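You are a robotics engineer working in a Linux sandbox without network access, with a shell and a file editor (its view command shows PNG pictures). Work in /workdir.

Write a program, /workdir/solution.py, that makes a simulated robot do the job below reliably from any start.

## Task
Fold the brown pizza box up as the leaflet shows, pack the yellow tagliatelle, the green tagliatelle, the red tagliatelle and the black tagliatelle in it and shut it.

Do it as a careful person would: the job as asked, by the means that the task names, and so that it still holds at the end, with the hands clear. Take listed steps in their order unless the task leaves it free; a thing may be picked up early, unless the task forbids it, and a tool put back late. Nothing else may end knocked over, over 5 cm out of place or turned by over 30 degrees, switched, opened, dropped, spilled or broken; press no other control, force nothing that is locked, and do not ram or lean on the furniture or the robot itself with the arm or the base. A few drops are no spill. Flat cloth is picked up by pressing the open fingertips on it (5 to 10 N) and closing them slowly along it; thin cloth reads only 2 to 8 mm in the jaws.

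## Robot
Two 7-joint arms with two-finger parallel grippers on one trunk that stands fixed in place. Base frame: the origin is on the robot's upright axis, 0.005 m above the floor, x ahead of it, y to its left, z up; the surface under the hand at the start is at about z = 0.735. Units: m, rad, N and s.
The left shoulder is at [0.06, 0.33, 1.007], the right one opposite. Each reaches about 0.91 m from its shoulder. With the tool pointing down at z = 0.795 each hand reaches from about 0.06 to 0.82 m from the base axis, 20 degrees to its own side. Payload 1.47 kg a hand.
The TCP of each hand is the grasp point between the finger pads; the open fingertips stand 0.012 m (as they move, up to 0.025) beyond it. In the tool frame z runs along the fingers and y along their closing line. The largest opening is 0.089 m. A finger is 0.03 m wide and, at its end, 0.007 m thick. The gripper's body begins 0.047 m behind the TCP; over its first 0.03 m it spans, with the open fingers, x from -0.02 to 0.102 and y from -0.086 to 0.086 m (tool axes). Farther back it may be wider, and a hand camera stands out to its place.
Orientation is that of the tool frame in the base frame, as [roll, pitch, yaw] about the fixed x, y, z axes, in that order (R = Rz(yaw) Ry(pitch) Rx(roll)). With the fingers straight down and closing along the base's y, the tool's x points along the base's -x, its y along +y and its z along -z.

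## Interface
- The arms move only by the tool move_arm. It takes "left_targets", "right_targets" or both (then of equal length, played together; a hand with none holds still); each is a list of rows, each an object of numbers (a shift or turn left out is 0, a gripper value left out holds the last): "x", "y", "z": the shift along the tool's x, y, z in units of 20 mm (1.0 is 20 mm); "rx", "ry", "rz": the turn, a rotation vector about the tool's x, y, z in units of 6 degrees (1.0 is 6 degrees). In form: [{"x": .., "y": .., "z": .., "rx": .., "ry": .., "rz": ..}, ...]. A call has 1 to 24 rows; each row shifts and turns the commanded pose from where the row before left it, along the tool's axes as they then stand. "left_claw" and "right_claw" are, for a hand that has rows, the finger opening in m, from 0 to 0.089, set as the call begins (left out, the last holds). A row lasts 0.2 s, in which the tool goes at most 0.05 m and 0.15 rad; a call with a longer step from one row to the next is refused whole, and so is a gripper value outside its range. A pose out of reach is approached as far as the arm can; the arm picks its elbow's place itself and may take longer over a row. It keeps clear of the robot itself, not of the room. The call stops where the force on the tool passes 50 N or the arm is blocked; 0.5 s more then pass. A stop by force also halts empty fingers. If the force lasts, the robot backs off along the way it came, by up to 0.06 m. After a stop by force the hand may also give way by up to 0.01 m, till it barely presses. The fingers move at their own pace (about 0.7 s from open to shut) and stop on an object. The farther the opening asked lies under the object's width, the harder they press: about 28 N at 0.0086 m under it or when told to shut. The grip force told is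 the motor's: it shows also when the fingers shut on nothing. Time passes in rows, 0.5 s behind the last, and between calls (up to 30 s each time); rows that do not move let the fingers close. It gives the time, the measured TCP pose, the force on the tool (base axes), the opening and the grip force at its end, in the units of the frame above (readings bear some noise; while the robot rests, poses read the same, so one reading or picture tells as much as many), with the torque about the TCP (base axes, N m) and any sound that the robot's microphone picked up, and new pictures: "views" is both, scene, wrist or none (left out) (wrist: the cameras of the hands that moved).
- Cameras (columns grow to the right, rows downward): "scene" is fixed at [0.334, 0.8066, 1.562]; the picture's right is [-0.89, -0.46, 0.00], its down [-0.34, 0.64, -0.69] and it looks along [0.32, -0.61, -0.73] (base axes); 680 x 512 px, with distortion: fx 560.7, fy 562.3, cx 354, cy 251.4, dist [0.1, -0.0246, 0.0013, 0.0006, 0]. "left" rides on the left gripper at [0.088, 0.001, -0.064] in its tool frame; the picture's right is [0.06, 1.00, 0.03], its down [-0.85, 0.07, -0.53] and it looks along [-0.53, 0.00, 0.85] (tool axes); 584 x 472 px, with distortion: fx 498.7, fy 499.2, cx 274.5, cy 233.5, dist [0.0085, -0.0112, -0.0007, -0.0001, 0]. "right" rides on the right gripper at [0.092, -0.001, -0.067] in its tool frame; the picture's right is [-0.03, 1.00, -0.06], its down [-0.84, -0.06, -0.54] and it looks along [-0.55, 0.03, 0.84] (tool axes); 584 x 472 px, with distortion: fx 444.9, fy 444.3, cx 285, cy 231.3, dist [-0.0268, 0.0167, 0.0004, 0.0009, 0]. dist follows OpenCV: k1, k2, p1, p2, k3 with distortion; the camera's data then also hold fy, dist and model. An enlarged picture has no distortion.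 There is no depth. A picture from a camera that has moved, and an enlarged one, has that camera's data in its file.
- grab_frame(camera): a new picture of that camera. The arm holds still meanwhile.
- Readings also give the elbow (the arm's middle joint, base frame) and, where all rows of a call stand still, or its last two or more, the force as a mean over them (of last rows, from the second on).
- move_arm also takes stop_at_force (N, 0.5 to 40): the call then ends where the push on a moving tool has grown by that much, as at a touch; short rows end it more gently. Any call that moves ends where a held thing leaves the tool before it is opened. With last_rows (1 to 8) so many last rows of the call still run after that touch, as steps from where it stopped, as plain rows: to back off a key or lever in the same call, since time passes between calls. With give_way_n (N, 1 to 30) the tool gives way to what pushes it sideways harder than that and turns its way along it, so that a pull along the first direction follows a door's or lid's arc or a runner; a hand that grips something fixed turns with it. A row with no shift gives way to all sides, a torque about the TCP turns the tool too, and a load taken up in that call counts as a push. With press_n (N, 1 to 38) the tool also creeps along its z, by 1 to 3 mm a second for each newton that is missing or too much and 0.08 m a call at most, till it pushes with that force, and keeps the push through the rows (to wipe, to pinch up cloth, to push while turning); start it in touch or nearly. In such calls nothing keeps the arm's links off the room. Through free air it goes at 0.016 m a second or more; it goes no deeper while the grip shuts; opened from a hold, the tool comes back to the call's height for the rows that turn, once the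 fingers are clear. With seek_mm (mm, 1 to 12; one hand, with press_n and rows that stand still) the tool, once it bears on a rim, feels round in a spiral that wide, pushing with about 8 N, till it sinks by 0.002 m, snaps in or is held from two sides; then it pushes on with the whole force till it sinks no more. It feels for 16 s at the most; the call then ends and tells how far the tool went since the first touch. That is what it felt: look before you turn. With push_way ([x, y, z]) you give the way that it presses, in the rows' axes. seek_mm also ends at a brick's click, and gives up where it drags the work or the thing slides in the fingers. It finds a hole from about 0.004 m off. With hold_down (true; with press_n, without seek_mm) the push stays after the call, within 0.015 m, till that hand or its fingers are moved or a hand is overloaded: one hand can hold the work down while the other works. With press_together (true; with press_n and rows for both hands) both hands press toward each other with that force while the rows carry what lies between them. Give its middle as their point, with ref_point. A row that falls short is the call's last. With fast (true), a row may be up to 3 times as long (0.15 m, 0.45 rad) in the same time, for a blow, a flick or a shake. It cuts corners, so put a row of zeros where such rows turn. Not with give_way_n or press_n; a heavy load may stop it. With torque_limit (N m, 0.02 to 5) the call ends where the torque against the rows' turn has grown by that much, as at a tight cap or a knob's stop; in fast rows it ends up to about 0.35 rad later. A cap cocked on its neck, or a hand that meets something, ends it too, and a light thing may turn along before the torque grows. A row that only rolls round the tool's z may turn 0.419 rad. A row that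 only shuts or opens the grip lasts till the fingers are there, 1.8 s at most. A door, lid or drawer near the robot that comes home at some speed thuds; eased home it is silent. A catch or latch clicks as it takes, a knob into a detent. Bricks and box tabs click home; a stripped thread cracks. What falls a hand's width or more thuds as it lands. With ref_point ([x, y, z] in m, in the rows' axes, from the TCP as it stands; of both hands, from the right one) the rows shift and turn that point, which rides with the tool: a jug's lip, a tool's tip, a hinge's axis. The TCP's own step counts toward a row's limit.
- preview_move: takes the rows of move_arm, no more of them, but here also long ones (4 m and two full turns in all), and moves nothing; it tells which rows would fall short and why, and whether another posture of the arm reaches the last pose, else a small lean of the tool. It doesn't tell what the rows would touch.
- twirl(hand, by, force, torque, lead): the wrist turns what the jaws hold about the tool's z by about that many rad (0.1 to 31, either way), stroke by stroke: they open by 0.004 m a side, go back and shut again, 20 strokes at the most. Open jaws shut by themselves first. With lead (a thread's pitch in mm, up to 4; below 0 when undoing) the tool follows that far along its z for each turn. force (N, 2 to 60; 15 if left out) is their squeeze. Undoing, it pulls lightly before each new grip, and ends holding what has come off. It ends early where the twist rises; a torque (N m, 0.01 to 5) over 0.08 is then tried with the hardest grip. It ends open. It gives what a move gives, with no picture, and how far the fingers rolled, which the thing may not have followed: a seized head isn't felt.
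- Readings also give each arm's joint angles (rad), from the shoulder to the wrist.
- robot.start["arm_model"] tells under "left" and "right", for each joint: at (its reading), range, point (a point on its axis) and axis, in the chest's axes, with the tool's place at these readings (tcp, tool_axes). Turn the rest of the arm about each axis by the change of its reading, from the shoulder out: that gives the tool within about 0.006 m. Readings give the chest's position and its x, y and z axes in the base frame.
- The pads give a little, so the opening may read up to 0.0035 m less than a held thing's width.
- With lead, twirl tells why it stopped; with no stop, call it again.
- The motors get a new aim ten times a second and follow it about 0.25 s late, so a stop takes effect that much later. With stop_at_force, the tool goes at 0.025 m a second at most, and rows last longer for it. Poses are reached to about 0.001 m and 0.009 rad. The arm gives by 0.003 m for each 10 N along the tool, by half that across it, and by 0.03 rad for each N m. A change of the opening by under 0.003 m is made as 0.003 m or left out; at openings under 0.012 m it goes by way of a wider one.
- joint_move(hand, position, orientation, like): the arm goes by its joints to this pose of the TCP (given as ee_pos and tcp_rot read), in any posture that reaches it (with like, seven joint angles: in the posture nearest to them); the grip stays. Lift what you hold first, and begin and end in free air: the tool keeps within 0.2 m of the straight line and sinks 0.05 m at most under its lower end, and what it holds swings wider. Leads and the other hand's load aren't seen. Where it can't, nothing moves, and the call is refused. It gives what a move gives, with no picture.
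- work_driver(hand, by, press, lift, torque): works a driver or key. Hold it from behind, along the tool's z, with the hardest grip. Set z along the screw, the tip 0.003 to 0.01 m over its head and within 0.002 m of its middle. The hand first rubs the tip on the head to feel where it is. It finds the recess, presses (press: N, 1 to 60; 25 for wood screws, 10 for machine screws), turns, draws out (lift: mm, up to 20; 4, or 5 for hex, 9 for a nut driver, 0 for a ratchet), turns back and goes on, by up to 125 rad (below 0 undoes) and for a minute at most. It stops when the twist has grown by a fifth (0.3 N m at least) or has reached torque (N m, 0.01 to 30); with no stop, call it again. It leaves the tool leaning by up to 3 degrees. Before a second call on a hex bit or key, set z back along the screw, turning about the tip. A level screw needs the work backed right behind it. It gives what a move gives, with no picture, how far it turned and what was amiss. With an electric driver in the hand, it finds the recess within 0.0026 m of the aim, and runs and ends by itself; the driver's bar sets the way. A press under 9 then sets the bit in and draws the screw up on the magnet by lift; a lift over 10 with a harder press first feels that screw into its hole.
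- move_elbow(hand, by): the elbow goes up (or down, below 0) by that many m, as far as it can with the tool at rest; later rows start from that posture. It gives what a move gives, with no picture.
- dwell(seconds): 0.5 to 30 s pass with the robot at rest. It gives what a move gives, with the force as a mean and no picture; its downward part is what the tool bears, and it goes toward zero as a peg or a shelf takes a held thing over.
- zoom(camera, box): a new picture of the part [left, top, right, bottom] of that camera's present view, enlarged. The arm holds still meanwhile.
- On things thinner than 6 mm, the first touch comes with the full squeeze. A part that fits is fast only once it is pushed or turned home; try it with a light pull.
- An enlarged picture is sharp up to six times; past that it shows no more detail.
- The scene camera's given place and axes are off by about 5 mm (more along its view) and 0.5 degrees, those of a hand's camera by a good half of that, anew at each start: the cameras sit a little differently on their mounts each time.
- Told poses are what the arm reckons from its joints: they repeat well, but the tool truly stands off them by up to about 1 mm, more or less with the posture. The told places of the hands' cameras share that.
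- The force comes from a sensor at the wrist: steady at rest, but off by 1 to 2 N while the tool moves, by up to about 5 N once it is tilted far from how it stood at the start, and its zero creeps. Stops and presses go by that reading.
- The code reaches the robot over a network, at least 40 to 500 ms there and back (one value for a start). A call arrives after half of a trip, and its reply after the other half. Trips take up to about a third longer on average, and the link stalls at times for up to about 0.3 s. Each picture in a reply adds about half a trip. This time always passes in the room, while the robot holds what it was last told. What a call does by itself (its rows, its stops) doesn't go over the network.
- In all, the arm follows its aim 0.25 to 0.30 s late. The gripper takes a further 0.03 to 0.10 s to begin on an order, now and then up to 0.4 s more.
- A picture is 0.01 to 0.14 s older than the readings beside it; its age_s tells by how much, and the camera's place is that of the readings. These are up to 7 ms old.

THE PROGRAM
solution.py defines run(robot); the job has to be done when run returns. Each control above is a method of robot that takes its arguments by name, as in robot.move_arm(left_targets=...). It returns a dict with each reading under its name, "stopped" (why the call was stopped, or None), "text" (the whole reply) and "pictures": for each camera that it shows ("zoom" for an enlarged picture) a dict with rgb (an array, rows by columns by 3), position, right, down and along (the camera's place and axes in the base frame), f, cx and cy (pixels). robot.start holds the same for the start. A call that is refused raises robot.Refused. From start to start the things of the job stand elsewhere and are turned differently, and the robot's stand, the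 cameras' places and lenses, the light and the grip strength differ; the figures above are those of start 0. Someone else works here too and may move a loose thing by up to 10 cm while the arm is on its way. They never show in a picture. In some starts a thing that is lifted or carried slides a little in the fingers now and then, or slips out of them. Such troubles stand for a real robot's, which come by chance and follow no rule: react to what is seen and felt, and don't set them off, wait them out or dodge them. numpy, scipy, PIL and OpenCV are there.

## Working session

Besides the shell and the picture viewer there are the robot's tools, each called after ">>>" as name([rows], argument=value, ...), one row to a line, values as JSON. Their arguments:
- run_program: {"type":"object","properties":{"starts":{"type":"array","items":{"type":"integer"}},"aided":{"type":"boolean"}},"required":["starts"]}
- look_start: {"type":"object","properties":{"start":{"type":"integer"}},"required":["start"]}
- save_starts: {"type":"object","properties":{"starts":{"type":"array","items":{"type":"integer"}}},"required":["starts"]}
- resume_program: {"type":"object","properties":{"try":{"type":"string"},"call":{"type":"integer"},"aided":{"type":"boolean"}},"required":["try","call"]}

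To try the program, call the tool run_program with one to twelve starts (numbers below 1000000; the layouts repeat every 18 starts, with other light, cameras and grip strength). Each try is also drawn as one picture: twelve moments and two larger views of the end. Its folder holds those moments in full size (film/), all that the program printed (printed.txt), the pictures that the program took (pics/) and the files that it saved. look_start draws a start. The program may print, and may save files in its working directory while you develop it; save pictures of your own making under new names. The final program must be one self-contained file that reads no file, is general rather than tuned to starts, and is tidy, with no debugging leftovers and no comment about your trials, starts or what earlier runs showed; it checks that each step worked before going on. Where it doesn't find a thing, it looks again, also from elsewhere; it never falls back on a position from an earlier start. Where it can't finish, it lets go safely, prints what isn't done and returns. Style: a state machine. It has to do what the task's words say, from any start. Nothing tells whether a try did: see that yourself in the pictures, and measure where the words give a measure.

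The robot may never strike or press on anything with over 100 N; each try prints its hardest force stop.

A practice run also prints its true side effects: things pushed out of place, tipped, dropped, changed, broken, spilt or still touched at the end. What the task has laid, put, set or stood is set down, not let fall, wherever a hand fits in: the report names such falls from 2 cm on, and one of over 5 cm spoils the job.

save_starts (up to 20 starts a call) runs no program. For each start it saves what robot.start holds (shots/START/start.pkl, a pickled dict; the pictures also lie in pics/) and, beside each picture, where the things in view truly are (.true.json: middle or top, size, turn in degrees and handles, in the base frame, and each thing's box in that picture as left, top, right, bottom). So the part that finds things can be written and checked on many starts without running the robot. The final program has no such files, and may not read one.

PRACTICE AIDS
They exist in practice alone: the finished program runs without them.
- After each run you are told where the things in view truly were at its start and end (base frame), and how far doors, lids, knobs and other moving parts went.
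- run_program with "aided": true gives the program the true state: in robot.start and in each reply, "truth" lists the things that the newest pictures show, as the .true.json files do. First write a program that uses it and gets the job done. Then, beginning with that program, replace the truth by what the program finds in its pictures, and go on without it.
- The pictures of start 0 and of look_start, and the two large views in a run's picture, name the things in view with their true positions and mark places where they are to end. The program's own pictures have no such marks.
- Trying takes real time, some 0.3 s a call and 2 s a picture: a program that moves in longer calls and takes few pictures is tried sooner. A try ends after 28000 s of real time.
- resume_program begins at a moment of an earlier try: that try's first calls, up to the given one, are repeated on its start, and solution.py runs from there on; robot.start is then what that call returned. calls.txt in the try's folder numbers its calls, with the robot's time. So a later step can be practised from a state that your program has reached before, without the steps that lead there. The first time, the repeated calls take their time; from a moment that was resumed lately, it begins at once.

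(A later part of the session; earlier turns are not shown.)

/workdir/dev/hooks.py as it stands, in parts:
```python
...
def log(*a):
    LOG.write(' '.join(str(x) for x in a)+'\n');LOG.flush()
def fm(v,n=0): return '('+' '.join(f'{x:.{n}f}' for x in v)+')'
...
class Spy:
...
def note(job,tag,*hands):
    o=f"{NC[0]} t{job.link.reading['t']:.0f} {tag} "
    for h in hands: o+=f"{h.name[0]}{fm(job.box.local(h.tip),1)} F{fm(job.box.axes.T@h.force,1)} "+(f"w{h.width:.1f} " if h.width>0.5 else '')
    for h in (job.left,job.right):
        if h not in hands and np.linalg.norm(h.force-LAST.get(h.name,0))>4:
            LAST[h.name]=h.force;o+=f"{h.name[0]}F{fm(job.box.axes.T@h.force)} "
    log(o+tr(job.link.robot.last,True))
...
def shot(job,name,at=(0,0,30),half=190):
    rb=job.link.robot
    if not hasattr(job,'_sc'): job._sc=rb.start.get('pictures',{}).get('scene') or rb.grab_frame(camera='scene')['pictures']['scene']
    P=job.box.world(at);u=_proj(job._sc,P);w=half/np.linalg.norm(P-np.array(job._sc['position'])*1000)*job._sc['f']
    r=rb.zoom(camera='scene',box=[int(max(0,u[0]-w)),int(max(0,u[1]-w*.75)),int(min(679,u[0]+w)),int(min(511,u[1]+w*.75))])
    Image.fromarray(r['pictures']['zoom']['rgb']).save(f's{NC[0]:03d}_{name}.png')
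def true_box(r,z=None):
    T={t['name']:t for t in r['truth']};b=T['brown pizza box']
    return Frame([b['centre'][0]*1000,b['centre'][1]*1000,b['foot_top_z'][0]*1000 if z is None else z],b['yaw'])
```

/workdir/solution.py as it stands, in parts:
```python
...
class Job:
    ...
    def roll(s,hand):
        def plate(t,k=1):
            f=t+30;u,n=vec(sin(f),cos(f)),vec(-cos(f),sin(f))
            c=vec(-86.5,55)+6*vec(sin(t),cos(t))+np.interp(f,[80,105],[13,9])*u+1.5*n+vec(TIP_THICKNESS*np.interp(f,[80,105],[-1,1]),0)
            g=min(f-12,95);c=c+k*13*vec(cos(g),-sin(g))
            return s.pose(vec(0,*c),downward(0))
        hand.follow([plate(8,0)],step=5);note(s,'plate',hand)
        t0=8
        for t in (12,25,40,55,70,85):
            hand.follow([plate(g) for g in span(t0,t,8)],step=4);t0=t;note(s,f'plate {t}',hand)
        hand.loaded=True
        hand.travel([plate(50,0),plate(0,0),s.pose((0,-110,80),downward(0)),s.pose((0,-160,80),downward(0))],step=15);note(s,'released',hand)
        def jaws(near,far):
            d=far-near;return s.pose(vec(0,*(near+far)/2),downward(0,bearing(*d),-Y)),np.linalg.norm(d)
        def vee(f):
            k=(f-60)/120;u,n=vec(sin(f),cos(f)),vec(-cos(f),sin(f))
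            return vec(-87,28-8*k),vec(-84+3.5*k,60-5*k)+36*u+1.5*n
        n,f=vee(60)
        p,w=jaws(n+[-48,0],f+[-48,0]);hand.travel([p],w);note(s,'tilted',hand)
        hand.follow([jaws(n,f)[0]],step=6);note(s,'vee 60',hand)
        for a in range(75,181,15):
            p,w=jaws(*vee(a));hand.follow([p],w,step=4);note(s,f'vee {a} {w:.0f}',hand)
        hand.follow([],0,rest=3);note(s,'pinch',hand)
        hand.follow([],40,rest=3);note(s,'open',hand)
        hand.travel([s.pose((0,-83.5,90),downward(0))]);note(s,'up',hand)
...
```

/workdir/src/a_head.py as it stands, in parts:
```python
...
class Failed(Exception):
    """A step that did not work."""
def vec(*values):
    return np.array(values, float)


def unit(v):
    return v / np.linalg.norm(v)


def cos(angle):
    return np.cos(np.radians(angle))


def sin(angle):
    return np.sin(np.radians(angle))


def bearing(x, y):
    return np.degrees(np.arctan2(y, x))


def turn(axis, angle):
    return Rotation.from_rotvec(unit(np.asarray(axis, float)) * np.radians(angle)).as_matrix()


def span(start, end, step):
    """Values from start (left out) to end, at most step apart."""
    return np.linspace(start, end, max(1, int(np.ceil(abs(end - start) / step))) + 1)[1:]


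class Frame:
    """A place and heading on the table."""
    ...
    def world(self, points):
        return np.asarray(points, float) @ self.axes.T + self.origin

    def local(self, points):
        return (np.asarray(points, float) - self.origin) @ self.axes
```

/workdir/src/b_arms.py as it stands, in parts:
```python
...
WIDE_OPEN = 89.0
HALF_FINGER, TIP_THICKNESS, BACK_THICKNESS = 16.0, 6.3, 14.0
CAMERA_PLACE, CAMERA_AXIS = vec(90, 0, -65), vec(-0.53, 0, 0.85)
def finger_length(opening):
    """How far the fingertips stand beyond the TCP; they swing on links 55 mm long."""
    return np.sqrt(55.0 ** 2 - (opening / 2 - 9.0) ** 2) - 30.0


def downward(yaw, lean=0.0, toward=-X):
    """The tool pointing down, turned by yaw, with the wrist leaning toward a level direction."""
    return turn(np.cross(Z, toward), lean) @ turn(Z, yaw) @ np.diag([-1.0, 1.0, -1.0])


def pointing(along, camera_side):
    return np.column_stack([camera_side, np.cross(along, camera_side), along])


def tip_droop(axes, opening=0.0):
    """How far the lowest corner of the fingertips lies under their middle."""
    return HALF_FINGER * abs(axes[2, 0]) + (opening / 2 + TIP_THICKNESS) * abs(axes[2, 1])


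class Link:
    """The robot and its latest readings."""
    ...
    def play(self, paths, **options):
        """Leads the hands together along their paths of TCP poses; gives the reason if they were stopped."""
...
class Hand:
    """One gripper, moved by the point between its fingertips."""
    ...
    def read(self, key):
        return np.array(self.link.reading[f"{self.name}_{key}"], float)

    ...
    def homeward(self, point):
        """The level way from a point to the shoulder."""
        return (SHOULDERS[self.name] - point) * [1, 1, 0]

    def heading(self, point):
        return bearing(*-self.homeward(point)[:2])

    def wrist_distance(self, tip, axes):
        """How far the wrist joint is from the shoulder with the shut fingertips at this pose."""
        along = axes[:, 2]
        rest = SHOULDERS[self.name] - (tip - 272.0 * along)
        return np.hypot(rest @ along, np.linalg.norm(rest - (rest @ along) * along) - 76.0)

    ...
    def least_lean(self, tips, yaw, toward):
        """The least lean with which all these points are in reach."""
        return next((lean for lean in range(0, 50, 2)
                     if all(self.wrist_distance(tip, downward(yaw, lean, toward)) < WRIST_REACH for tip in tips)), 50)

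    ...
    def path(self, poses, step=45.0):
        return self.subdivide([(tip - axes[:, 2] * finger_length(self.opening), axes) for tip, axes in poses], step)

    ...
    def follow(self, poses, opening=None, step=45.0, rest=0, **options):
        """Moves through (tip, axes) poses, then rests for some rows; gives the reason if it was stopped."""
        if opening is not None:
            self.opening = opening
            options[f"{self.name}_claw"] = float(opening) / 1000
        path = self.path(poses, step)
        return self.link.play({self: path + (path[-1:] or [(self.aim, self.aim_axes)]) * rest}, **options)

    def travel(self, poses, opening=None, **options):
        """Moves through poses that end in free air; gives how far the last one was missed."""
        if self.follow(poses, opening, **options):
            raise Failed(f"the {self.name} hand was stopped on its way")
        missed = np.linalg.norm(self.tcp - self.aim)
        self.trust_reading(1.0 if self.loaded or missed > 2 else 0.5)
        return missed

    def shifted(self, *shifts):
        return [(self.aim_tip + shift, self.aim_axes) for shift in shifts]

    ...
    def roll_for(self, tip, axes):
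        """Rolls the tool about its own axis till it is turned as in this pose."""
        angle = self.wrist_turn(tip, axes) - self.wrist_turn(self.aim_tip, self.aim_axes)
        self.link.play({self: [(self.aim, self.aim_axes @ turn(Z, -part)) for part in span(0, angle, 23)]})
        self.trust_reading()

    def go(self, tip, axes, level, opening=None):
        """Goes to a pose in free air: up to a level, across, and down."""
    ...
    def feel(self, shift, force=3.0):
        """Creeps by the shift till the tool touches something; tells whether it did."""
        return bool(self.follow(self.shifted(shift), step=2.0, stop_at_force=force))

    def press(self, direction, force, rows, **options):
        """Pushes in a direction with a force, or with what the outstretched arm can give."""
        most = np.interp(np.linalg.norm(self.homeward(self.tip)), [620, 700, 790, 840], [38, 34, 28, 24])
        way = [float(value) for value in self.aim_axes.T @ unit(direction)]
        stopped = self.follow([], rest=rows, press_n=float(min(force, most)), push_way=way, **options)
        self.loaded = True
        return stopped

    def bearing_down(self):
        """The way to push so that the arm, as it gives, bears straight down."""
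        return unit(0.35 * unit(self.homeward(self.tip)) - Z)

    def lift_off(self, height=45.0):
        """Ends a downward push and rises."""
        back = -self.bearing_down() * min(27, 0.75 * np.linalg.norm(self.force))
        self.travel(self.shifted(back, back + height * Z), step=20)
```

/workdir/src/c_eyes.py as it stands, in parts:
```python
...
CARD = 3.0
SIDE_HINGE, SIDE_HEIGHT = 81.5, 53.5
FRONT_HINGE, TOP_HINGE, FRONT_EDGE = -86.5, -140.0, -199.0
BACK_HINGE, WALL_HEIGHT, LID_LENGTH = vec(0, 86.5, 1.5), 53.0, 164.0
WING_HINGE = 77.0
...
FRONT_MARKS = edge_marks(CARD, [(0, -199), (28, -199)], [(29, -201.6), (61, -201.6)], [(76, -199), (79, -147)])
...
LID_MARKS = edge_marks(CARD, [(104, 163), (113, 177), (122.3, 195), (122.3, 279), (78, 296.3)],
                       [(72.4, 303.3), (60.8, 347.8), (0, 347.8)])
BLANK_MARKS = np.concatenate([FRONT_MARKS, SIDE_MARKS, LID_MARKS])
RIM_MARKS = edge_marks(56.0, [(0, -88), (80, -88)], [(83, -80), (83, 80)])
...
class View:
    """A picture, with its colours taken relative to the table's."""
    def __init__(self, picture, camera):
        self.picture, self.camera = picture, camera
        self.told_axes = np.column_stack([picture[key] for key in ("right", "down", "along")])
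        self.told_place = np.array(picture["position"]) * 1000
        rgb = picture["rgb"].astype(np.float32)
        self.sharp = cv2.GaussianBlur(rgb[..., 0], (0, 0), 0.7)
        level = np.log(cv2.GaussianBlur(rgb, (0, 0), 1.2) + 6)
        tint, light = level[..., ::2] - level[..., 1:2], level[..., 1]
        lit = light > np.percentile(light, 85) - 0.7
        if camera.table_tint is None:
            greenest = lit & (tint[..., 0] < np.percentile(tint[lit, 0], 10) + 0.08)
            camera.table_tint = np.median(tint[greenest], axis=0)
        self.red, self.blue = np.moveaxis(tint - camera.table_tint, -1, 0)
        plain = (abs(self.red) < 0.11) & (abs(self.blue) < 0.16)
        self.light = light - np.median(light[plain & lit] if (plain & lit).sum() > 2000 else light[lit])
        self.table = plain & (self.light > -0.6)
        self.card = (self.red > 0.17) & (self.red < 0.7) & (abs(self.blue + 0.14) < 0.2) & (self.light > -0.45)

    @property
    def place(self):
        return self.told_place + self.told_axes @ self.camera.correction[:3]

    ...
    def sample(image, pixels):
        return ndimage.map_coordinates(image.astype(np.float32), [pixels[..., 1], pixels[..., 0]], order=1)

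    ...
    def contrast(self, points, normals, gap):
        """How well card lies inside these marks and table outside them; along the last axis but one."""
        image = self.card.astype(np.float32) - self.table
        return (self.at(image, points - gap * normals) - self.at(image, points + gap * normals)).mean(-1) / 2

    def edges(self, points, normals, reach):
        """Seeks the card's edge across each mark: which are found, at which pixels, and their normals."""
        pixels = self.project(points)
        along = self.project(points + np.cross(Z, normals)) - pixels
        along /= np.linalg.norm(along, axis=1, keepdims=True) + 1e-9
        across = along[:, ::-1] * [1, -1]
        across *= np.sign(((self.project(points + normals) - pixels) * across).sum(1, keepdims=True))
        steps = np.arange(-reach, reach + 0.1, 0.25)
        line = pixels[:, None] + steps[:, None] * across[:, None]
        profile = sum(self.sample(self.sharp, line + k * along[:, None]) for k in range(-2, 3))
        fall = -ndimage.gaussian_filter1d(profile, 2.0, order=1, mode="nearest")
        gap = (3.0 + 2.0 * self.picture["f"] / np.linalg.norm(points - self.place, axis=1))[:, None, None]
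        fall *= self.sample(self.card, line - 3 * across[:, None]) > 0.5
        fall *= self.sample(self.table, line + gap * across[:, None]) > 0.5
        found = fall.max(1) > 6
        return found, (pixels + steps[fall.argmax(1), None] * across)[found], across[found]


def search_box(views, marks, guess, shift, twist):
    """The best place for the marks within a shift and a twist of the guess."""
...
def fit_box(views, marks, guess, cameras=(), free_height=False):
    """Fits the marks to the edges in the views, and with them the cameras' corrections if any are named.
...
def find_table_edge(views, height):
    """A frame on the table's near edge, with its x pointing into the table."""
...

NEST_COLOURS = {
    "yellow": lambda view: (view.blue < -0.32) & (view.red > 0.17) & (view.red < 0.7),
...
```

View /workdir/tmp/m.png

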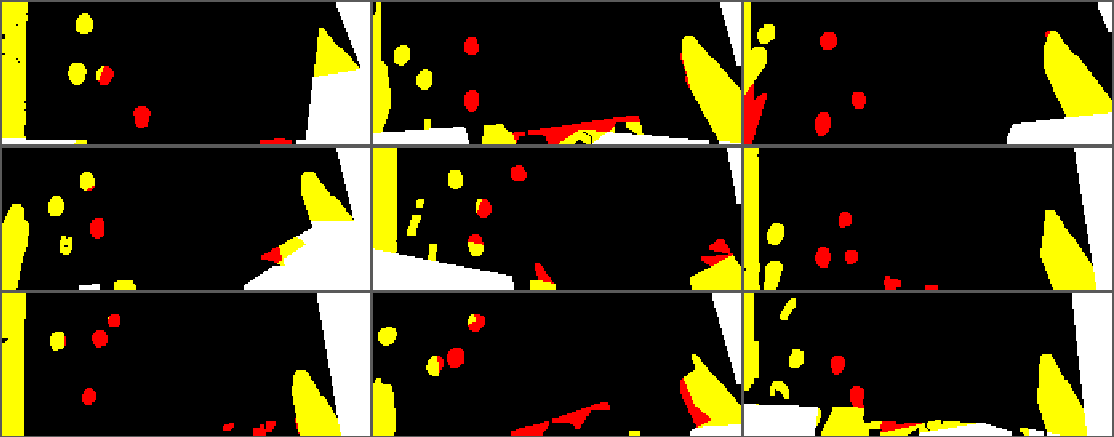

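```bash
cd /workdir && python3 - <<'E'
s=open('src/c_eyes.py').read()
s=s.replace('''(self.light > -0.45)

    @property''','''(self.light > -0.45)
        dark, _ = ndimage.label(ndimage.binary_opening(self.light < -0.45, iterations=3))
        self.shown = ~ndimage.binary_dilation((dark > 0) & np.isin(dark, dark[-2]), iterations=4)

    @property''')
s=s.replace("fall *= self.sample(self.table, line + gap * across[:, None]) > 0.5","fall *= self.sample(self.card, line + gap * across[:, None]) < 0.5")
s=s.replace('''NEST_COLOURS = {''','''def seen_blocked(views, edge, points):
    """Which points some view shows, and none shows against table, card or floor."""
    shown = free = np.zeros(points.shape[:-1], bool)
    for view in views:
        behind = view.place + (points - view.place) * (view.place[2] - edge.origin[2]) / (view.place[2] - points[..., 2:])
        floor = (edge.local(behind)[..., 0] < 5) & (view.at(view.shown & (view.light < -0.2), points) > 0.5)
        free = free | floor | (view.at(view.table | view.card, points) > 0.5)
        shown = shown | (view.at(view.shown, points) > 0.5)
    return shown & ~free


NEST_COLOURS = {''')
open('src/c_eyes.py','w').write(s)
E
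cat > src/d_work.py <<'E'
# ---------------------------------------------------------------- handling the box

class Bench:
    """The two hands, what they know of the table and the box, and the moves that several steps share."""

    def __init__(self, robot):
        self.link = Link(robot)
        self.left, self.right = Hand(self.link, "left"), Hand(self.link, "right")
        self.box = Frame((560, 150, TABLE_HEIGHT), 0.0)
        self.edge = None
        self.survey_views = []

    def pose(self, point, axes):
        return self.box.world(point), self.box.axes @ axes

    def level(self, height):
        return self.box.origin[2] + height

    def hover(self, hand, point, axes, height, opening=0.0):
        hand.go(*self.pose(point, axes), self.level(height), opening)

    def look(self, hand, target, axes, distance, height=150.0):
        """The view of a point from that far away."""
        tip = target - axes @ (distance * CAMERA_AXIS + CAMERA_PLACE - finger_length(WIDE_OPEN) * Z)
        hand.go(tip, axes, self.level(height), WIDE_OPEN)
        return hand.view()

    def look_at_lid(self, more=0.0):
        target = self.box.world((0, 225, 0))
        return self.look(self.left, target, downward(max(self.left.heading(target) + 22, 10)), 330 + more, 130)

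    def look_at_front(self, more=0.0):
        return self.look(self.right, *self.pose((0, -130, 0), downward(-90, 30, -Y)), 300 + more, 130)

    def look_into_tray(self, more=0.0):
        target = self.box.world((0, -15, 55))
        home = self.right.homeward(target)
        return self.look(self.right, target, downward(bearing(*home[:2]), 30, home), 270 + more, 130)

    def locate(self, look, marks):
        """Finds the box anew; where it isn't near its last place, looks from farther off and searches."""
        for more in (0, 60, 120):
            view = look(more)
            guess = search_box([view], marks, self.box, 120, 25) if more else self.box
            box, support = fit_box([view], marks, guess)
            seen(self, 'locate', view, box, marks, support)  #D
            if support >= 12 and view.contrast(box.world(marks[:, 0]), marks[:, 1] @ box.axes.T, 5) > 0.2:
                self.box = box
                return
        raise Failed("the box was lost from sight")

    def clearance(self, footprint):
        """A function that tells how far this footprint, in some frame, stays from the things on the table."""
        grid = self.edge.world(np.moveaxis(np.mgrid[5:450:4, -450:800:4, 5:6], 0, -1)[:, :, 0])
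        blocked = ndimage.binary_opening(seen_blocked(self.survey_views, self.edge, grid), np.ones((3, 3)))
        things = grid[blocked & ~ndimage.binary_erosion(blocked)]

        def gap(frame):
            x, y, _ = frame.local(things).T
            return min(np.hypot(np.maximum(abs(x) - half, 0), y - np.clip(y, front, back)).min(initial=500)
                       for half, front, back in footprint)
        return gap

    def plan_shift(self, stations, footprint, poses):
        """The frames on the way to the free station at which the hands best reach these poses."""
        gap = self.clearance(footprint)
        least = min(8, gap(self.box) - 1)

        def cost(frame):
            reach = max(hand.wrist_distance(frame.world(point), frame.axes @ axes) for hand, point, axes in poses)
            return (max(reach, 560) + 30 * max(0, 16 - gap(frame)) + abs(frame.yaw - self.edge.yaw)
                    + 0.05 * np.linalg.norm(frame.origin - self.box.origin))

        goal = min(stations, key=cost)
        ways = [[Frame(self.box.origin + k * (goal.origin - self.box.origin) + bow * sin(180 * k) * self.edge.axes @ Y,
                       self.box.yaw + k * (goal.yaw - self.box.yaw)) for k in span(0, 1, 1 / 16)]
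                for bow in (0, 15, 30, 50, 80)]
        log('station', fm(self.edge.local(self.box.origin)), round(self.box.yaw - self.edge.yaw), '->', fm(self.edge.local(goal.origin)), round(goal.yaw - self.edge.yaw), 'cost', round(cost(goal)), 'gap', round(gap(goal)))  #D
        return max(ways, key=lambda way: min(least, *map(gap, way)))

    def is_at(self, frame, distance, angle):
        return np.linalg.norm((frame.origin - self.box.origin)[:2]) < distance and abs(frame.yaw - self.box.yaw) < angle

    def hold(self, hand, place, axes, force, height=100.0):
        """Holds the card down with the shut fingertips."""
        self.hover(hand, vec(*place, CARD + tip_droop(axes) + 4), axes, height)
        if hand.press(hand.bearing_down(), force, 12, hold_down=True):
            hand.press(hand.bearing_down(), 0.8 * force, 8, hold_down=True)
        note(self, 'hold', hand)  #D
        if hand.force[2] < 0.4 * force:
            raise Failed(f"the {hand.name} hand does not bear on the card")

    def pry(self, hand, hinge, out, length, axes, half, force, angle):
        """Lifts a flat panel by pressing on its edge, far enough for it to stay off the table."""
        self.hover(hand, hinge + (length + half + 6) * out + (7 + tip_droop(axes)) * Z, axes, 70)
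        out, zero = self.box.axes @ out, hand.force
        hand.feel(-14 * Z)
        note(self, 'table', hand)  #D
        for most in (10, 6, 4, 4, 3):
            lack = force - (hand.force - zero) @ out
            if lack < 2:
                break
            hand.follow(hand.shifted(-out * min(most, lack / 1.7)), step=4, rest=1)
        note(self, 'loaded', hand)  #D
        hand.loaded = True
        start, axes, squeeze = hand.aim_tip, hand.aim_axes, (hand.tip - hand.aim_tip) @ out

        def arc(a, slack=0.0):
            return start + (length - squeeze + slack) * (cos(a) * out + sin(a) * Z) - (length - squeeze) * out, axes

        hand.follow([arc(a) for a in span(0, angle, 6)])
        note(self, 'pried', hand)  #D
        lifted = (hand.force - zero) @ out > 3
        hand.travel([arc(angle, squeeze), arc(angle - 10, squeeze + 4), arc(angle - 20, squeeze + 12)])
        return lifted


E
cat > src/e_job.py <<'E'
# ---------------------------------------------------------------- the job

BLANK_FOOTPRINT = ((140, -150, 150), (78, -201, 348), (18, -238, 0), (123, 150, 297))  # half width, front, back
TRAY_FOOTPRINT = ((85, -90, 348), (20, -112, 0), (123, 150, 297))
OVERHANG = 28.0
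PRY_LINE = -60.0


class Job(Bench):
    """The steps. Each checks its result and raises Failed where it isn't there."""

    def survey(self):
        """Finds the blank and the table's edge, and learns how the cameras sit."""
        views = []
        for aside in (0, 130, -130):
            views += [self.look(hand, vec(545, y + aside, TABLE_HEIGHT), downward(yaw, 10, X), 480, 250)
                      for hand, y, yaw in ((self.left, 260, 8), (self.right, -160, 0))]
            guess = search_box(views[-2:], BLANK_MARKS, Frame((560, 150, TABLE_HEIGHT), 0.0), 260, 70)
            box, support = fit_box(views[-2:], BLANK_MARKS, guess, free_height=True)
            if support >= 25 and find_table_edge(views, box.origin[2]):
                break
        else:
            raise Failed("the flat box was not found")
        self.box = box
        self.blank_views = [self.look(self.right, *self.pose((0, -120, 0), downward(-box.yaw, 6, -Y)), 360, 230)]
        self.look(self.right, vec(545, -160, TABLE_HEIGHT), downward(0), 400, 230)
        self.blank_views += [self.look(self.left, *self.pose((0, y, 0), downward(yaw, 10, toward)), 400, 270)
                             for y, yaw, toward in ((40, 90, Y), (110, 270, -Y))]
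        guess = search_box(self.blank_views, BLANK_MARKS, box, 120, 25)
        if self.is_at(guess, 12, 3):
            self.blank_views += views[-2:]
        self.box, support = fit_box(self.blank_views, BLANK_MARKS, guess, [self.left.camera, self.right.camera], True)
        seen(self, 'survey', self.blank_views[1], self.box, BLANK_MARKS, support)  #D
        keep('survey', views + self.blank_views[:3])  #D
        if any(fit_box([view], BLANK_MARKS, self.box)[1] < 12 for view in self.blank_views[:3]):
            raise Failed("the views of the flat box do not agree")
        self.found = self.box
        self.survey_views = views + self.blank_views[:3]
        self.edge = find_table_edge(self.survey_views, self.box.origin[2])

    def slide(self):
        """Draws the blank to where both hands reach it, with its near side over the table's edge."""
        left, right = self.left, self.right
        inset = SIDE_HINGE + SIDE_HEIGHT - OVERHANG
        way = self.plan_shift(
            [Frame(self.edge.world((inset, y, 0)), self.edge.yaw) for y in range(0, 420, 5)], BLANK_FOOTPRINT,
            [(left, (160, PRY_LINE, 0), downward(0)), (right, (0, PRY_LINE, 0), downward(0))])
        back = min(((x, y, 0) for y in (215, 170, 120) for x in (0, 25, 50)),
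                   key=lambda point: max(0, 40 - self.edge.local(self.box.world(point))[0]))
        ends = [frame.world((0, -170, -10)) for frame in (self.box, way[-1])]
        home = right.homeward(ends[0])
        yaw = bearing(*home[:2])
        leaning = self.box.axes.T @ downward(yaw, right.least_lean(ends, yaw, home), home)
        self.hover(left, vec(*back) + 20 * Z, downward(90), 130)
        if not left.feel(-35 * Z):
            raise Failed("the card was not felt")
        self.box.origin[2] = left.tip[2] - CARD
        note(self, 'card', left)  #D
        left.press(left.bearing_down(), 11, 6, hold_down=True)
        self.hold(right, (0, -170), leaning, 11, 130)
        grips = {hand: self.box.local(hand.aim_tip) for hand in (left, right)}
        for frame in way:
            frame.origin[2] = self.box.origin[2]
        self.link.play({hand: hand.path([(frame.world(grip), hand.aim_axes) for frame in way])
                        for hand, grip in grips.items()})
        note(self, 'slid', left, right)  #D
        self.box = way[-1]
        right.lift_off(60)
        left.lift_off()
        self.found.origin[2] = self.box.origin[2]
        self.found, _ = fit_box(self.blank_views, BLANK_MARKS, self.found, [left.camera, right.camera])
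        self.edge = find_table_edge(self.survey_views, self.box.origin[2])
        self.locate(self.look_at_lid, BLANK_MARKS)
        if not self.is_at(way[-1], 10, 2.5):
            raise Failed("the flat box did not come along")

    def raise_side(self, side):
        """Folds a side wall so far over that it springs back to upright."""
        hand, axes, hinge, out = self.left, downward(0), vec(SIDE_HINGE * side, PRY_LINE, 0), side * X
        if not self.right.loaded:
            self.hold(self.right, (0, PRY_LINE), downward(0, 35, -Y), 34, 60)
        self.locate(self.look_at_lid, LID_MARKS)
        force = (19 if side > 0 else 15) + 4 * self.attempt
        if not self.pry(hand, hinge, out, SIDE_HEIGHT, axes, HALF_FINGER, force, 42):
            raise Failed("a side slipped off the finger")

        def at(angle, slack=-4.0):
            under = np.interp(angle, [35, 60, 90, 130], [9, 15, 15, 10])
            radius, under = (SIDE_HEIGHT, under) if angle <= 90 else (SIDE_HEIGHT - under, 0)
            across = radius * cos(angle) + 1.5 * sin(angle) + HALF_FINGER + slack
            height = max(1.5, 1.5 + radius * sin(angle) - 1.5 * cos(angle) - under)
            return self.pose(hinge + across * out + np.interp(angle, [40, 85], [0, 55]) * Y + height * Z, axes)

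        hand.travel([at(8, 7)])
        hand.follow([at(a) for a in (*span(5, 50, 5), *span(50, 140, 7.5))])
        note(self, 'folded', hand)  #D
        way = unit(hand.bearing_down() - 0.4 * self.box.axes @ out)
        hand.press(way, 34, 10)
        note(self, 'crushed', hand)  #D
        height = self.box.local(hand.tip)[2]
        hand.travel(hand.shifted(-36 * way), step=20)
        hand.travel([at(a, 0) for a in span(130, 70, 14)] + [at(70, 8), self.pose((130 * side, 30, 100), axes)])
        note(self, 'side', hand)  #D
        if height < 2 * CARD + 2:
            raise Failed("a side was not under the finger")

    def tuck_ear(self, side, end):
        """Sweeps an ear from wherever it points round to the inside of its wall."""
        hand = self.left
        axes = downward(max(0, hand.heading(self.box.world((0, 130 * end, 0))) - self.box.yaw + 5))

        def at(angle, slack=0.0, height=32.0):
            along, behind = vec(-sin(angle) * side, cos(angle) * end, 0), vec(cos(angle) * side, sin(angle) * end, 0)
            return vec(84 * side, 83 * end, height) + 38 * along + (HALF_FINGER + 1 + slack) * behind

        self.hover(hand, at(-80, 12), axes, 85)
        hand.follow([self.pose(at(a), axes) for a in span(-80, 170, 12)], rest=3)
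        pushed = hand.force
        note(self, 'ear', hand)  #D
        hand.travel([self.pose(at(a), axes) for a in span(170, 60, 20)] + [self.pose(at(60, 0, 85), axes)], rest=3)
        note(self, f'rest {(pushed - hand.force) @ self.box.axes @ X * -side:.1f}', hand)  #D

    def back_ears(self):
        self.locate(self.look_at_lid, LID_MARKS)
        for side in (1, -1):
            self.tuck_ear(side, 1)

    def front_ears(self):
        hand, axes = self.left, downward(0)
        self.right.lift_off()
        self.hold(self.right, (0, -175), downward(0, 35, -Y), 18, 60)
        self.locate(self.look_at_lid, LID_MARKS)
        for side in (-1, 1):
            self.tuck_ear(side, -1)
        for side in (1, -1):
            self.hover(hand, (118 * side, 0, 42), axes, 85)
            hand.follow([self.pose((94 * side, 0, 42), axes)], step=6)
            note(self, 'nudge', hand)  #D
            hand.travel([self.pose((110 * side, 0, 42), axes)], step=2.5)

    def front_axes(self, tilt=0.0):
        """The right tool for the front wall: tilted about the crease, and leaning along it as its reach needs."""
        return turn(Y, -self.slant) @ downward(180, tilt, -Y)

    def at_front(self, y, z, tilt=0.0):
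        return self.pose((0, y, z + HALF_FINGER * sin(self.slant)), self.front_axes(tilt))

    def raise_front(self):
        """Stands the front wall up against the ears and creases its top over them."""
        hand = self.right
        if hand.loaded:
            hand.lift_off()
        if not self.left.loaded:
            self.hover(hand, (0, -220, 100), downward(0, 20, -Y), 70)
            self.hold(self.left, (0, 50), downward(10, 20, Y), 33)
        self.locate(self.look_at_front, FRONT_MARKS)
        self.slant = hand.least_lean([self.box.world((0, -70, 5))], 0, self.box.axes @ -X)
        if not self.pry(hand, TOP_HINGE * Y, -Y, TOP_HINGE - FRONT_EDGE, self.front_axes(), TIP_THICKNESS,
                        20 + 3 * self.attempt, 50):
            raise Failed("the front wall slipped off the finger")

        def wall(angle, slack=0.0):
            tilt = np.interp(angle, [10, 28, 70, 100], [0, 30, 30, 0])
            under = np.interp(angle, [10, 30, 60], [13, 14, 20])
            out, up = (108 * vec(cos(angle), sin(angle)) + (BACK_THICKNESS + slack) * vec(cos(tilt), -sin(tilt))
                       - under * vec(sin(tilt), cos(tilt)))
            return self.at_front(FRONT_HINGE - out, max(1.5, up), tilt)

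        def top(angle, push=13.0):
            flap = angle + 30
            lever, corner = np.interp(flap, [80, 105], [13, 9]), np.interp(flap, [80, 105], [-1, 1])
            way = min(flap - 12, 95)
            return self.at_front(*(vec(FRONT_HINGE + corner * TIP_THICKNESS, 55) + 6 * vec(sin(angle), cos(angle))
                                   + lever * vec(sin(flap), cos(flap)) + 1.5 * vec(-cos(flap), sin(flap))
                                   + push * vec(cos(way), -sin(way))))

        tip, axes = wall(6, 14)
        hand.travel([(tip + 35 * Z, axes), (tip, axes)])
        zero = hand.force
        note(self, 'free', hand)  #D
        hand.follow([wall(a) for a in (*span(2, 30, 4), *span(30, 100, 5))] + [top(8, 0)], step=10)
        note(self, 'wall', hand)  #D
        if np.linalg.norm(hand.force - zero) < 1.0:
            raise Failed("the front wall did not come up")
        hand.follow([top(a) for a in span(8, 85, 7)], step=3)
        note(self, 'top', hand)  #D
        creased = np.linalg.norm(hand.force - zero) > 3
        hand.loaded = True
        hand.travel([top(50, 0), top(0, 0), self.at_front(-110, 80), self.at_front(-160, 80)], step=15)
        note(self, 'released', hand)  #D
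        if not creased:
            raise Failed("the wall's top was not creased")

    def roll_front(self):
        """Closes the jaws round the front wall, so that the inner wall comes down with its tabs in the slots."""
        hand = self.right

        def jaws(angle, back=0.0):
            share = (angle - 60) / 120
            outer = vec(-87, 28 - 8 * share)
            inner = (vec(-84 + 3.5 * share, 60 - 5 * share) + 36 * vec(sin(angle), cos(angle))
                     + 1.5 * vec(-cos(angle), sin(angle)))
            y, z = (outer + inner) / 2
            return [self.at_front(y - back, z, bearing(*inner - outer))], np.linalg.norm(inner - outer)

        hand.travel(*jaws(60, 48))
        for angle in range(60, 166, 15):
            hand.follow(*jaws(angle), step=6 if angle == 60 else 4)
        note(self, 'vee', hand)  #D
        hand.follow([self.at_front(-75, 20), self.at_front(-75, 7)], 32, step=4)
        note(self, 'low', hand)  #D
        for opening, height in ((25, 8), (18, 10), (12, 12), (0, 14)):
            hand.follow([self.at_front(-88 + max(opening, 9) / 2, height)], opening, step=1.5)
        note(self, 'pinch', hand)  #D
        if not 2 * CARD < hand.width < 3 * CARD + 2.5:
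            raise Failed("the inner wall did not come down")
        hand.follow([(hand.tip, hand.aim_axes)], step=3)
        self.left.lift_off(70)

    def draw_tray(self):
        """Draws the tray by its front wall to where the left hand reaches round the lid."""
        left, right = self.left, self.right
        way = self.plan_shift(
            [Frame(self.edge.world((110, y, 0)), self.edge.yaw + yaw) for y in range(0, 420, 10) for yaw in range(0, 31, 5)],
            TRAY_FOOTPRINT, [(left, *self.at_wing(1, 0, 370)), (left, vec(90, 360, 100), downward(180, 70, Y)),
                             (right, (32, 32, 5), downward(0))])
        self.hover(left, (0, 200, 150), downward(40), 120)
        if not self.is_at(way[-1], 15, 4):
            grip, axes = self.box.local(right.aim_tip), self.box.axes.T @ right.aim_axes
            right.follow([(frame.world(grip), frame.axes @ axes) for frame in way])
            self.box = way[-1]
        right.grip(34)
        right.travel(right.shifted(75 * right.aim_axes @ -Z))
        self.locate(self.look_at_lid, LID_MARKS)

    def lock_tabs(self):
        hand = self.right
        for x in (0, 45, -45):
            if self.link.clicks >= 2:
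                return
            self.hover(hand, (x, -82, 62), downward(180), 75)
            hand.press(hand.bearing_down(), 37, 16)
            note(self, 'home', hand)  #D
            hand.lift_off(25)
        if self.link.clicks < 2:
            raise Failed("the tabs did not click home")

    def raise_back(self):
        """Tips the tray to get a finger under the lid, and creases the back wall by it."""
        left, right = self.left, self.right
        self.locate(self.look_at_lid, LID_MARKS)
        self.hover(right, (0, -83.5, 30), downward(180), 80, 32)
        if not 2 * CARD < right.grip(0) < 3 * CARD + 3:
            raise Failed("the front wall is not in the jaws")
        grip, axes = self.box.local(right.aim_tip) + 88 * Y, self.box.axes.T @ right.aim_axes

        def tipped(angle):
            return self.pose(turn(X, angle) @ grip - 88 * Y, turn(X, angle) @ axes)

        def under(angle, back=0.0):
            lean = np.interp(angle, [10, 90], [50, 15])
            tool = downward(180, lean, Y)
            return (BACK_HINGE + 260 * lid_axes(angle)[0] + BACK_THICKNESS * vec(0, cos(lean), -sin(lean))
                    + 25 * tool[:, 2] + back * Y), tool

        self.hover(left, *under(8, 35), 100)
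        right.follow([tipped(a) for a in span(0, 9, 2)])
        left.travel([self.pose(*under(8))])
        note(self, 'under', left)  #D
        right.follow([tipped(a) for a in span(9, 0, 2)])
        left.follow([self.pose(*under(a)) for a in span(8, 100, 5)], rest=3)
        note(self, 'back', left, right)  #D
        left.travel([self.pose(*under(a)) for a in span(100, 35, 6)] + [self.pose(*under(33, 60))], rest=3)
        note(self, 'rest', left, right)  #D
        right.grip(32)
        right.travel(right.shifted(70 * Z))

    @staticmethod
    def at_wing(side, angle, depth=265.0, radius=44.0):
        up, inward = lid_axes(LID_REST + 3)
        out = side * X * cos(angle) + inward * sin(angle)
        return BACK_HINGE + (depth - BACK_HINGE[1]) * up + WING_HINGE * side * X + radius * out, pointing(-up, out)

    def hold_tray(self):
        if not self.right.loaded:
            self.locate(self.look_into_tray, RIM_MARKS)
            self.hold(self.right, (0, 20), downward(180, 28, -Y), 28)

    def crease_wing(self, side):
        """Takes a wing of the raised lid in the jaws and turns it inward."""
        hand = self.left
        self.hold_tray()

        def at(*place):
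            return self.pose(*self.at_wing(side, *place))

        hand.roll_for(*at(0, 370))
        hand.travel([at(0, 370)], WIDE_OPEN)
        hand.travel([at(0, 277)], step=25)
        if not CARD / 2 < hand.grip(0) < 2 * CARD:
            raise Failed("a wing is not in the jaws")
        hand.follow([at(a) for a in span(0, 135, 7.5)])
        note(self, 'wing', hand, self.right)  #D
        hand.follow([at(a) for a in span(135, 70, 7.5)])
        hand.grip(24)
        hand.travel([at(70, 385, 55)], step=25)
        note(self, 'out', hand)  #D

    def set_wing(self, side):
        """Squeezes a creased wing flat onto the lid, so that it springs back to square."""
        hand = self.left
        self.hold_tray()

        def jaws(angle, inner, outer, tilt=24.0, back=0.0):
            up, inward = lid_axes(angle)
            along, out = -up * cos(tilt) - side * X * sin(tilt), side * X * cos(tilt) - up * sin(tilt)
            inner, outer = (out * across + inward * off for across, off in (inner, outer))
            camera_side = np.cross(unit(inner - outer), along)
            return self.pose(BACK_HINGE + (181 + back) * up + WING_HINGE * side * X + (inner + outer) / 2
                             + HALF_FINGER * side * camera_side, pointing(along, camera_side))

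        def scoop(angle, back=0.0):
            return jaws(angle, (15, 26), (-7, -3), 0, back)

        hand.roll_for(*scoop(20, 110))
        hand.travel([scoop(20, 110)], 36)
        hand.travel([scoop(20)], step=25)
        hand.follow([scoop(a) for a in span(20, 78, 6)])
        hand.follow([jaws(78, (-3, 30), (-12, -2), 12), jaws(78, (-22, 30), (-22, -2))], 32, step=4)
        hand.follow([jaws(78, (-26, 12), (-26, -2))], 14, step=4)
        hand.follow([jaws(78, (-32, 12), (-32, -2))], step=4)
        hand.follow([jaws(78, (-32, 5), (-32, -2))], 0, rest=2)
        note(self, 'crush', hand, self.right)  #D
        width = hand.width
        hand.follow([jaws(78, (-16, 34), (-16, -2))], 36, rest=1)
        hand.travel([scoop(78), *(scoop(a) for a in span(78, 20, 6)), scoop(20, 110)])
        note(self, 'out', hand)  #D
        if not 1.5 * CARD < width < 4 * CARD:
            raise Failed("a wing was not folded flat")

    def crease_flap(self):
        hand = self.left
        self.hold_tray()

        def at(lid, angle, radius=20.0):
            along = lid_axes(lid + angle)[0]
            return self.pose(BACK_HINGE + (WALL_HEIGHT + LID_LENGTH) * lid_axes(lid)[0] + radius * along,
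                             pointing(-along, X))

        hand.travel([at(LID_REST, 0, 80)], WIDE_OPEN)
        hand.travel([at(LID_REST, 0, 32)], step=25)
        if not CARD / 2 < hand.grip(0) < 2 * CARD:
            raise Failed("the lid's flap is not in the jaws")
        hand.follow([at(a, 0) for a in span(LID_REST, 22, 5)] + [at(22, a) for a in span(0, 110, 7.5)])
        note(self, 'flap', hand, self.right)  #D
        hand.follow([at(22 + 12 * k, 110 - 55 * k) for k in span(0, 1, 1 / 8)])
        hand.grip(24)
        hand.travel([at(34, 55, 90), self.pose((0, 370, 220), downward(180, 10, Y))])
        self.right.lift_off(70)
        note(self, 'out', hand)  #D


def lid_axes(angle):
    """The ways along a panel raised by this angle behind the tray, and out of its inner face."""
    return vec(0, cos(angle), sin(angle)), vec(0, -sin(angle), cos(angle))


LID_REST = 35.0
TABLE_HEIGHT = 735.0
E
cat >> dev/hooks.py <<'E'
import time
def err(job,box=None):
    box=box or job.box
    for r in (job.link.robot.last,job.link.reading):
        if any(t['name']=='brown pizza box' for t in r.get('truth',[])):
            t=true_box(r);return f"err{fm(box.local(t.origin)[:2],1)}{t.yaw-box.yaw:.1f}"
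    return ''
def seen(job,tag,view,box,marks,support):
    log(NC[0],tag,err(job,box),'moved',fm(job.box.local(box.origin)[:2]),f'{box.yaw-job.box.yaw:.1f} sup{support:.0f} c{view.contrast(box.world(marks[:, 0]), marks[:, 1] @ box.axes.T, 5):.2f}')
    pickle.dump((view.picture,view.camera.correction,view.camera.table_tint,box.origin,box.yaw,marks),open(f'v{NC[0]:03d}.pkl','wb'))
def keep(name,views):
    pickle.dump([(v.picture,v.camera.correction,v.camera.table_tint) for v in views],open(f'{name}{NC[0]:03d}.pkl','wb'))
def freeze(job):
    cams={id(job.left.camera):'left',id(job.right.camera):'right'}
    def enc(v):
        if isinstance(v,Frame): return ('F',v.origin,v.yaw)
        if isinstance(v,View): return ('V',v.picture,cams[id(v.camera)])
        if isinstance(v,list): return ('L',[enc(x) for x in v])
        return ('P',v)
    d={k:enc(v) for k,v in vars(job).items() if k not in('link','left','right')}
    h={x.name:({k:v for k,v in vars(x).items() if k not in('link','camera')},vars(x.camera)) for x in(job.left,job.right)}
    return pickle.dumps((d,h,job.link.clicks))
def thaw(job,data):
    d,h,job.link.clicks=pickle.loads(data)
    for x in(job.left,job.right): vars(x).update(h[x.name][0]);vars(x.camera).update(h[x.name][1])
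    def dec(v):
        if v[0]=='F': return Frame(*v[1:])
        if v[0]=='V': return View(v[1],getattr(job,v[2]).camera)
        if v[0]=='L': return [dec(x) for x in v[1]]
        return v[1]
    vars(job).update({k:dec(v) for k,v in d.items()})
E
cat > dev/r.py <<'E'
def run(robot):
    import traceback
    s=Job(Spy(robot));s.attempt=0;t0=time.time()
    steps=[('survey',),('slide',),('raise_side',1),('raise_side',-1),('back_ears',),('front_ears',),('raise_front',),('roll_front',),('draw_tray',),('lock_tabs',),('raise_back',),('crease_wing',-1),('crease_wing',1),('set_wing',1),('set_wing',-1),('crease_flap',)]
    try:
        for n,*a in steps:
            log('==',NC[0],n,*a,f'real{time.time()-t0:.0f}')
            for s.attempt in range(3):
                try: getattr(s,n)(*a);break
                except Failed as e:
                    log('FAILED',e)
                    if n not in('survey','slide','raise_side') or s.attempt==2: raise
    except Failed as e: pass
    except Exception: log(traceback.format_exc())
    shot(s,'end',(0,60,40),260)
E
cat > dev/mk.sh <<'E'
cd /workdir; cat src/a_head.py src/c_eyes.py src/b_arms.py dev/hooks.py src/d_work.py src/e_job.py dev/r.py > solution.py; python3 -m py_compile solution.py; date
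E
sh dev/mk.sh; grep -n "click" runs/025_start5/all.txt | cut -c1-50,200-400; df -h /workdir | tail -1
```

```text
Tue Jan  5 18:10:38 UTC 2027
2:2 move_arm t299.1 r[16] (482 44 822) F(-0.1 -2.6
/dev/vda        252G  1.9G   80G   3% /
```

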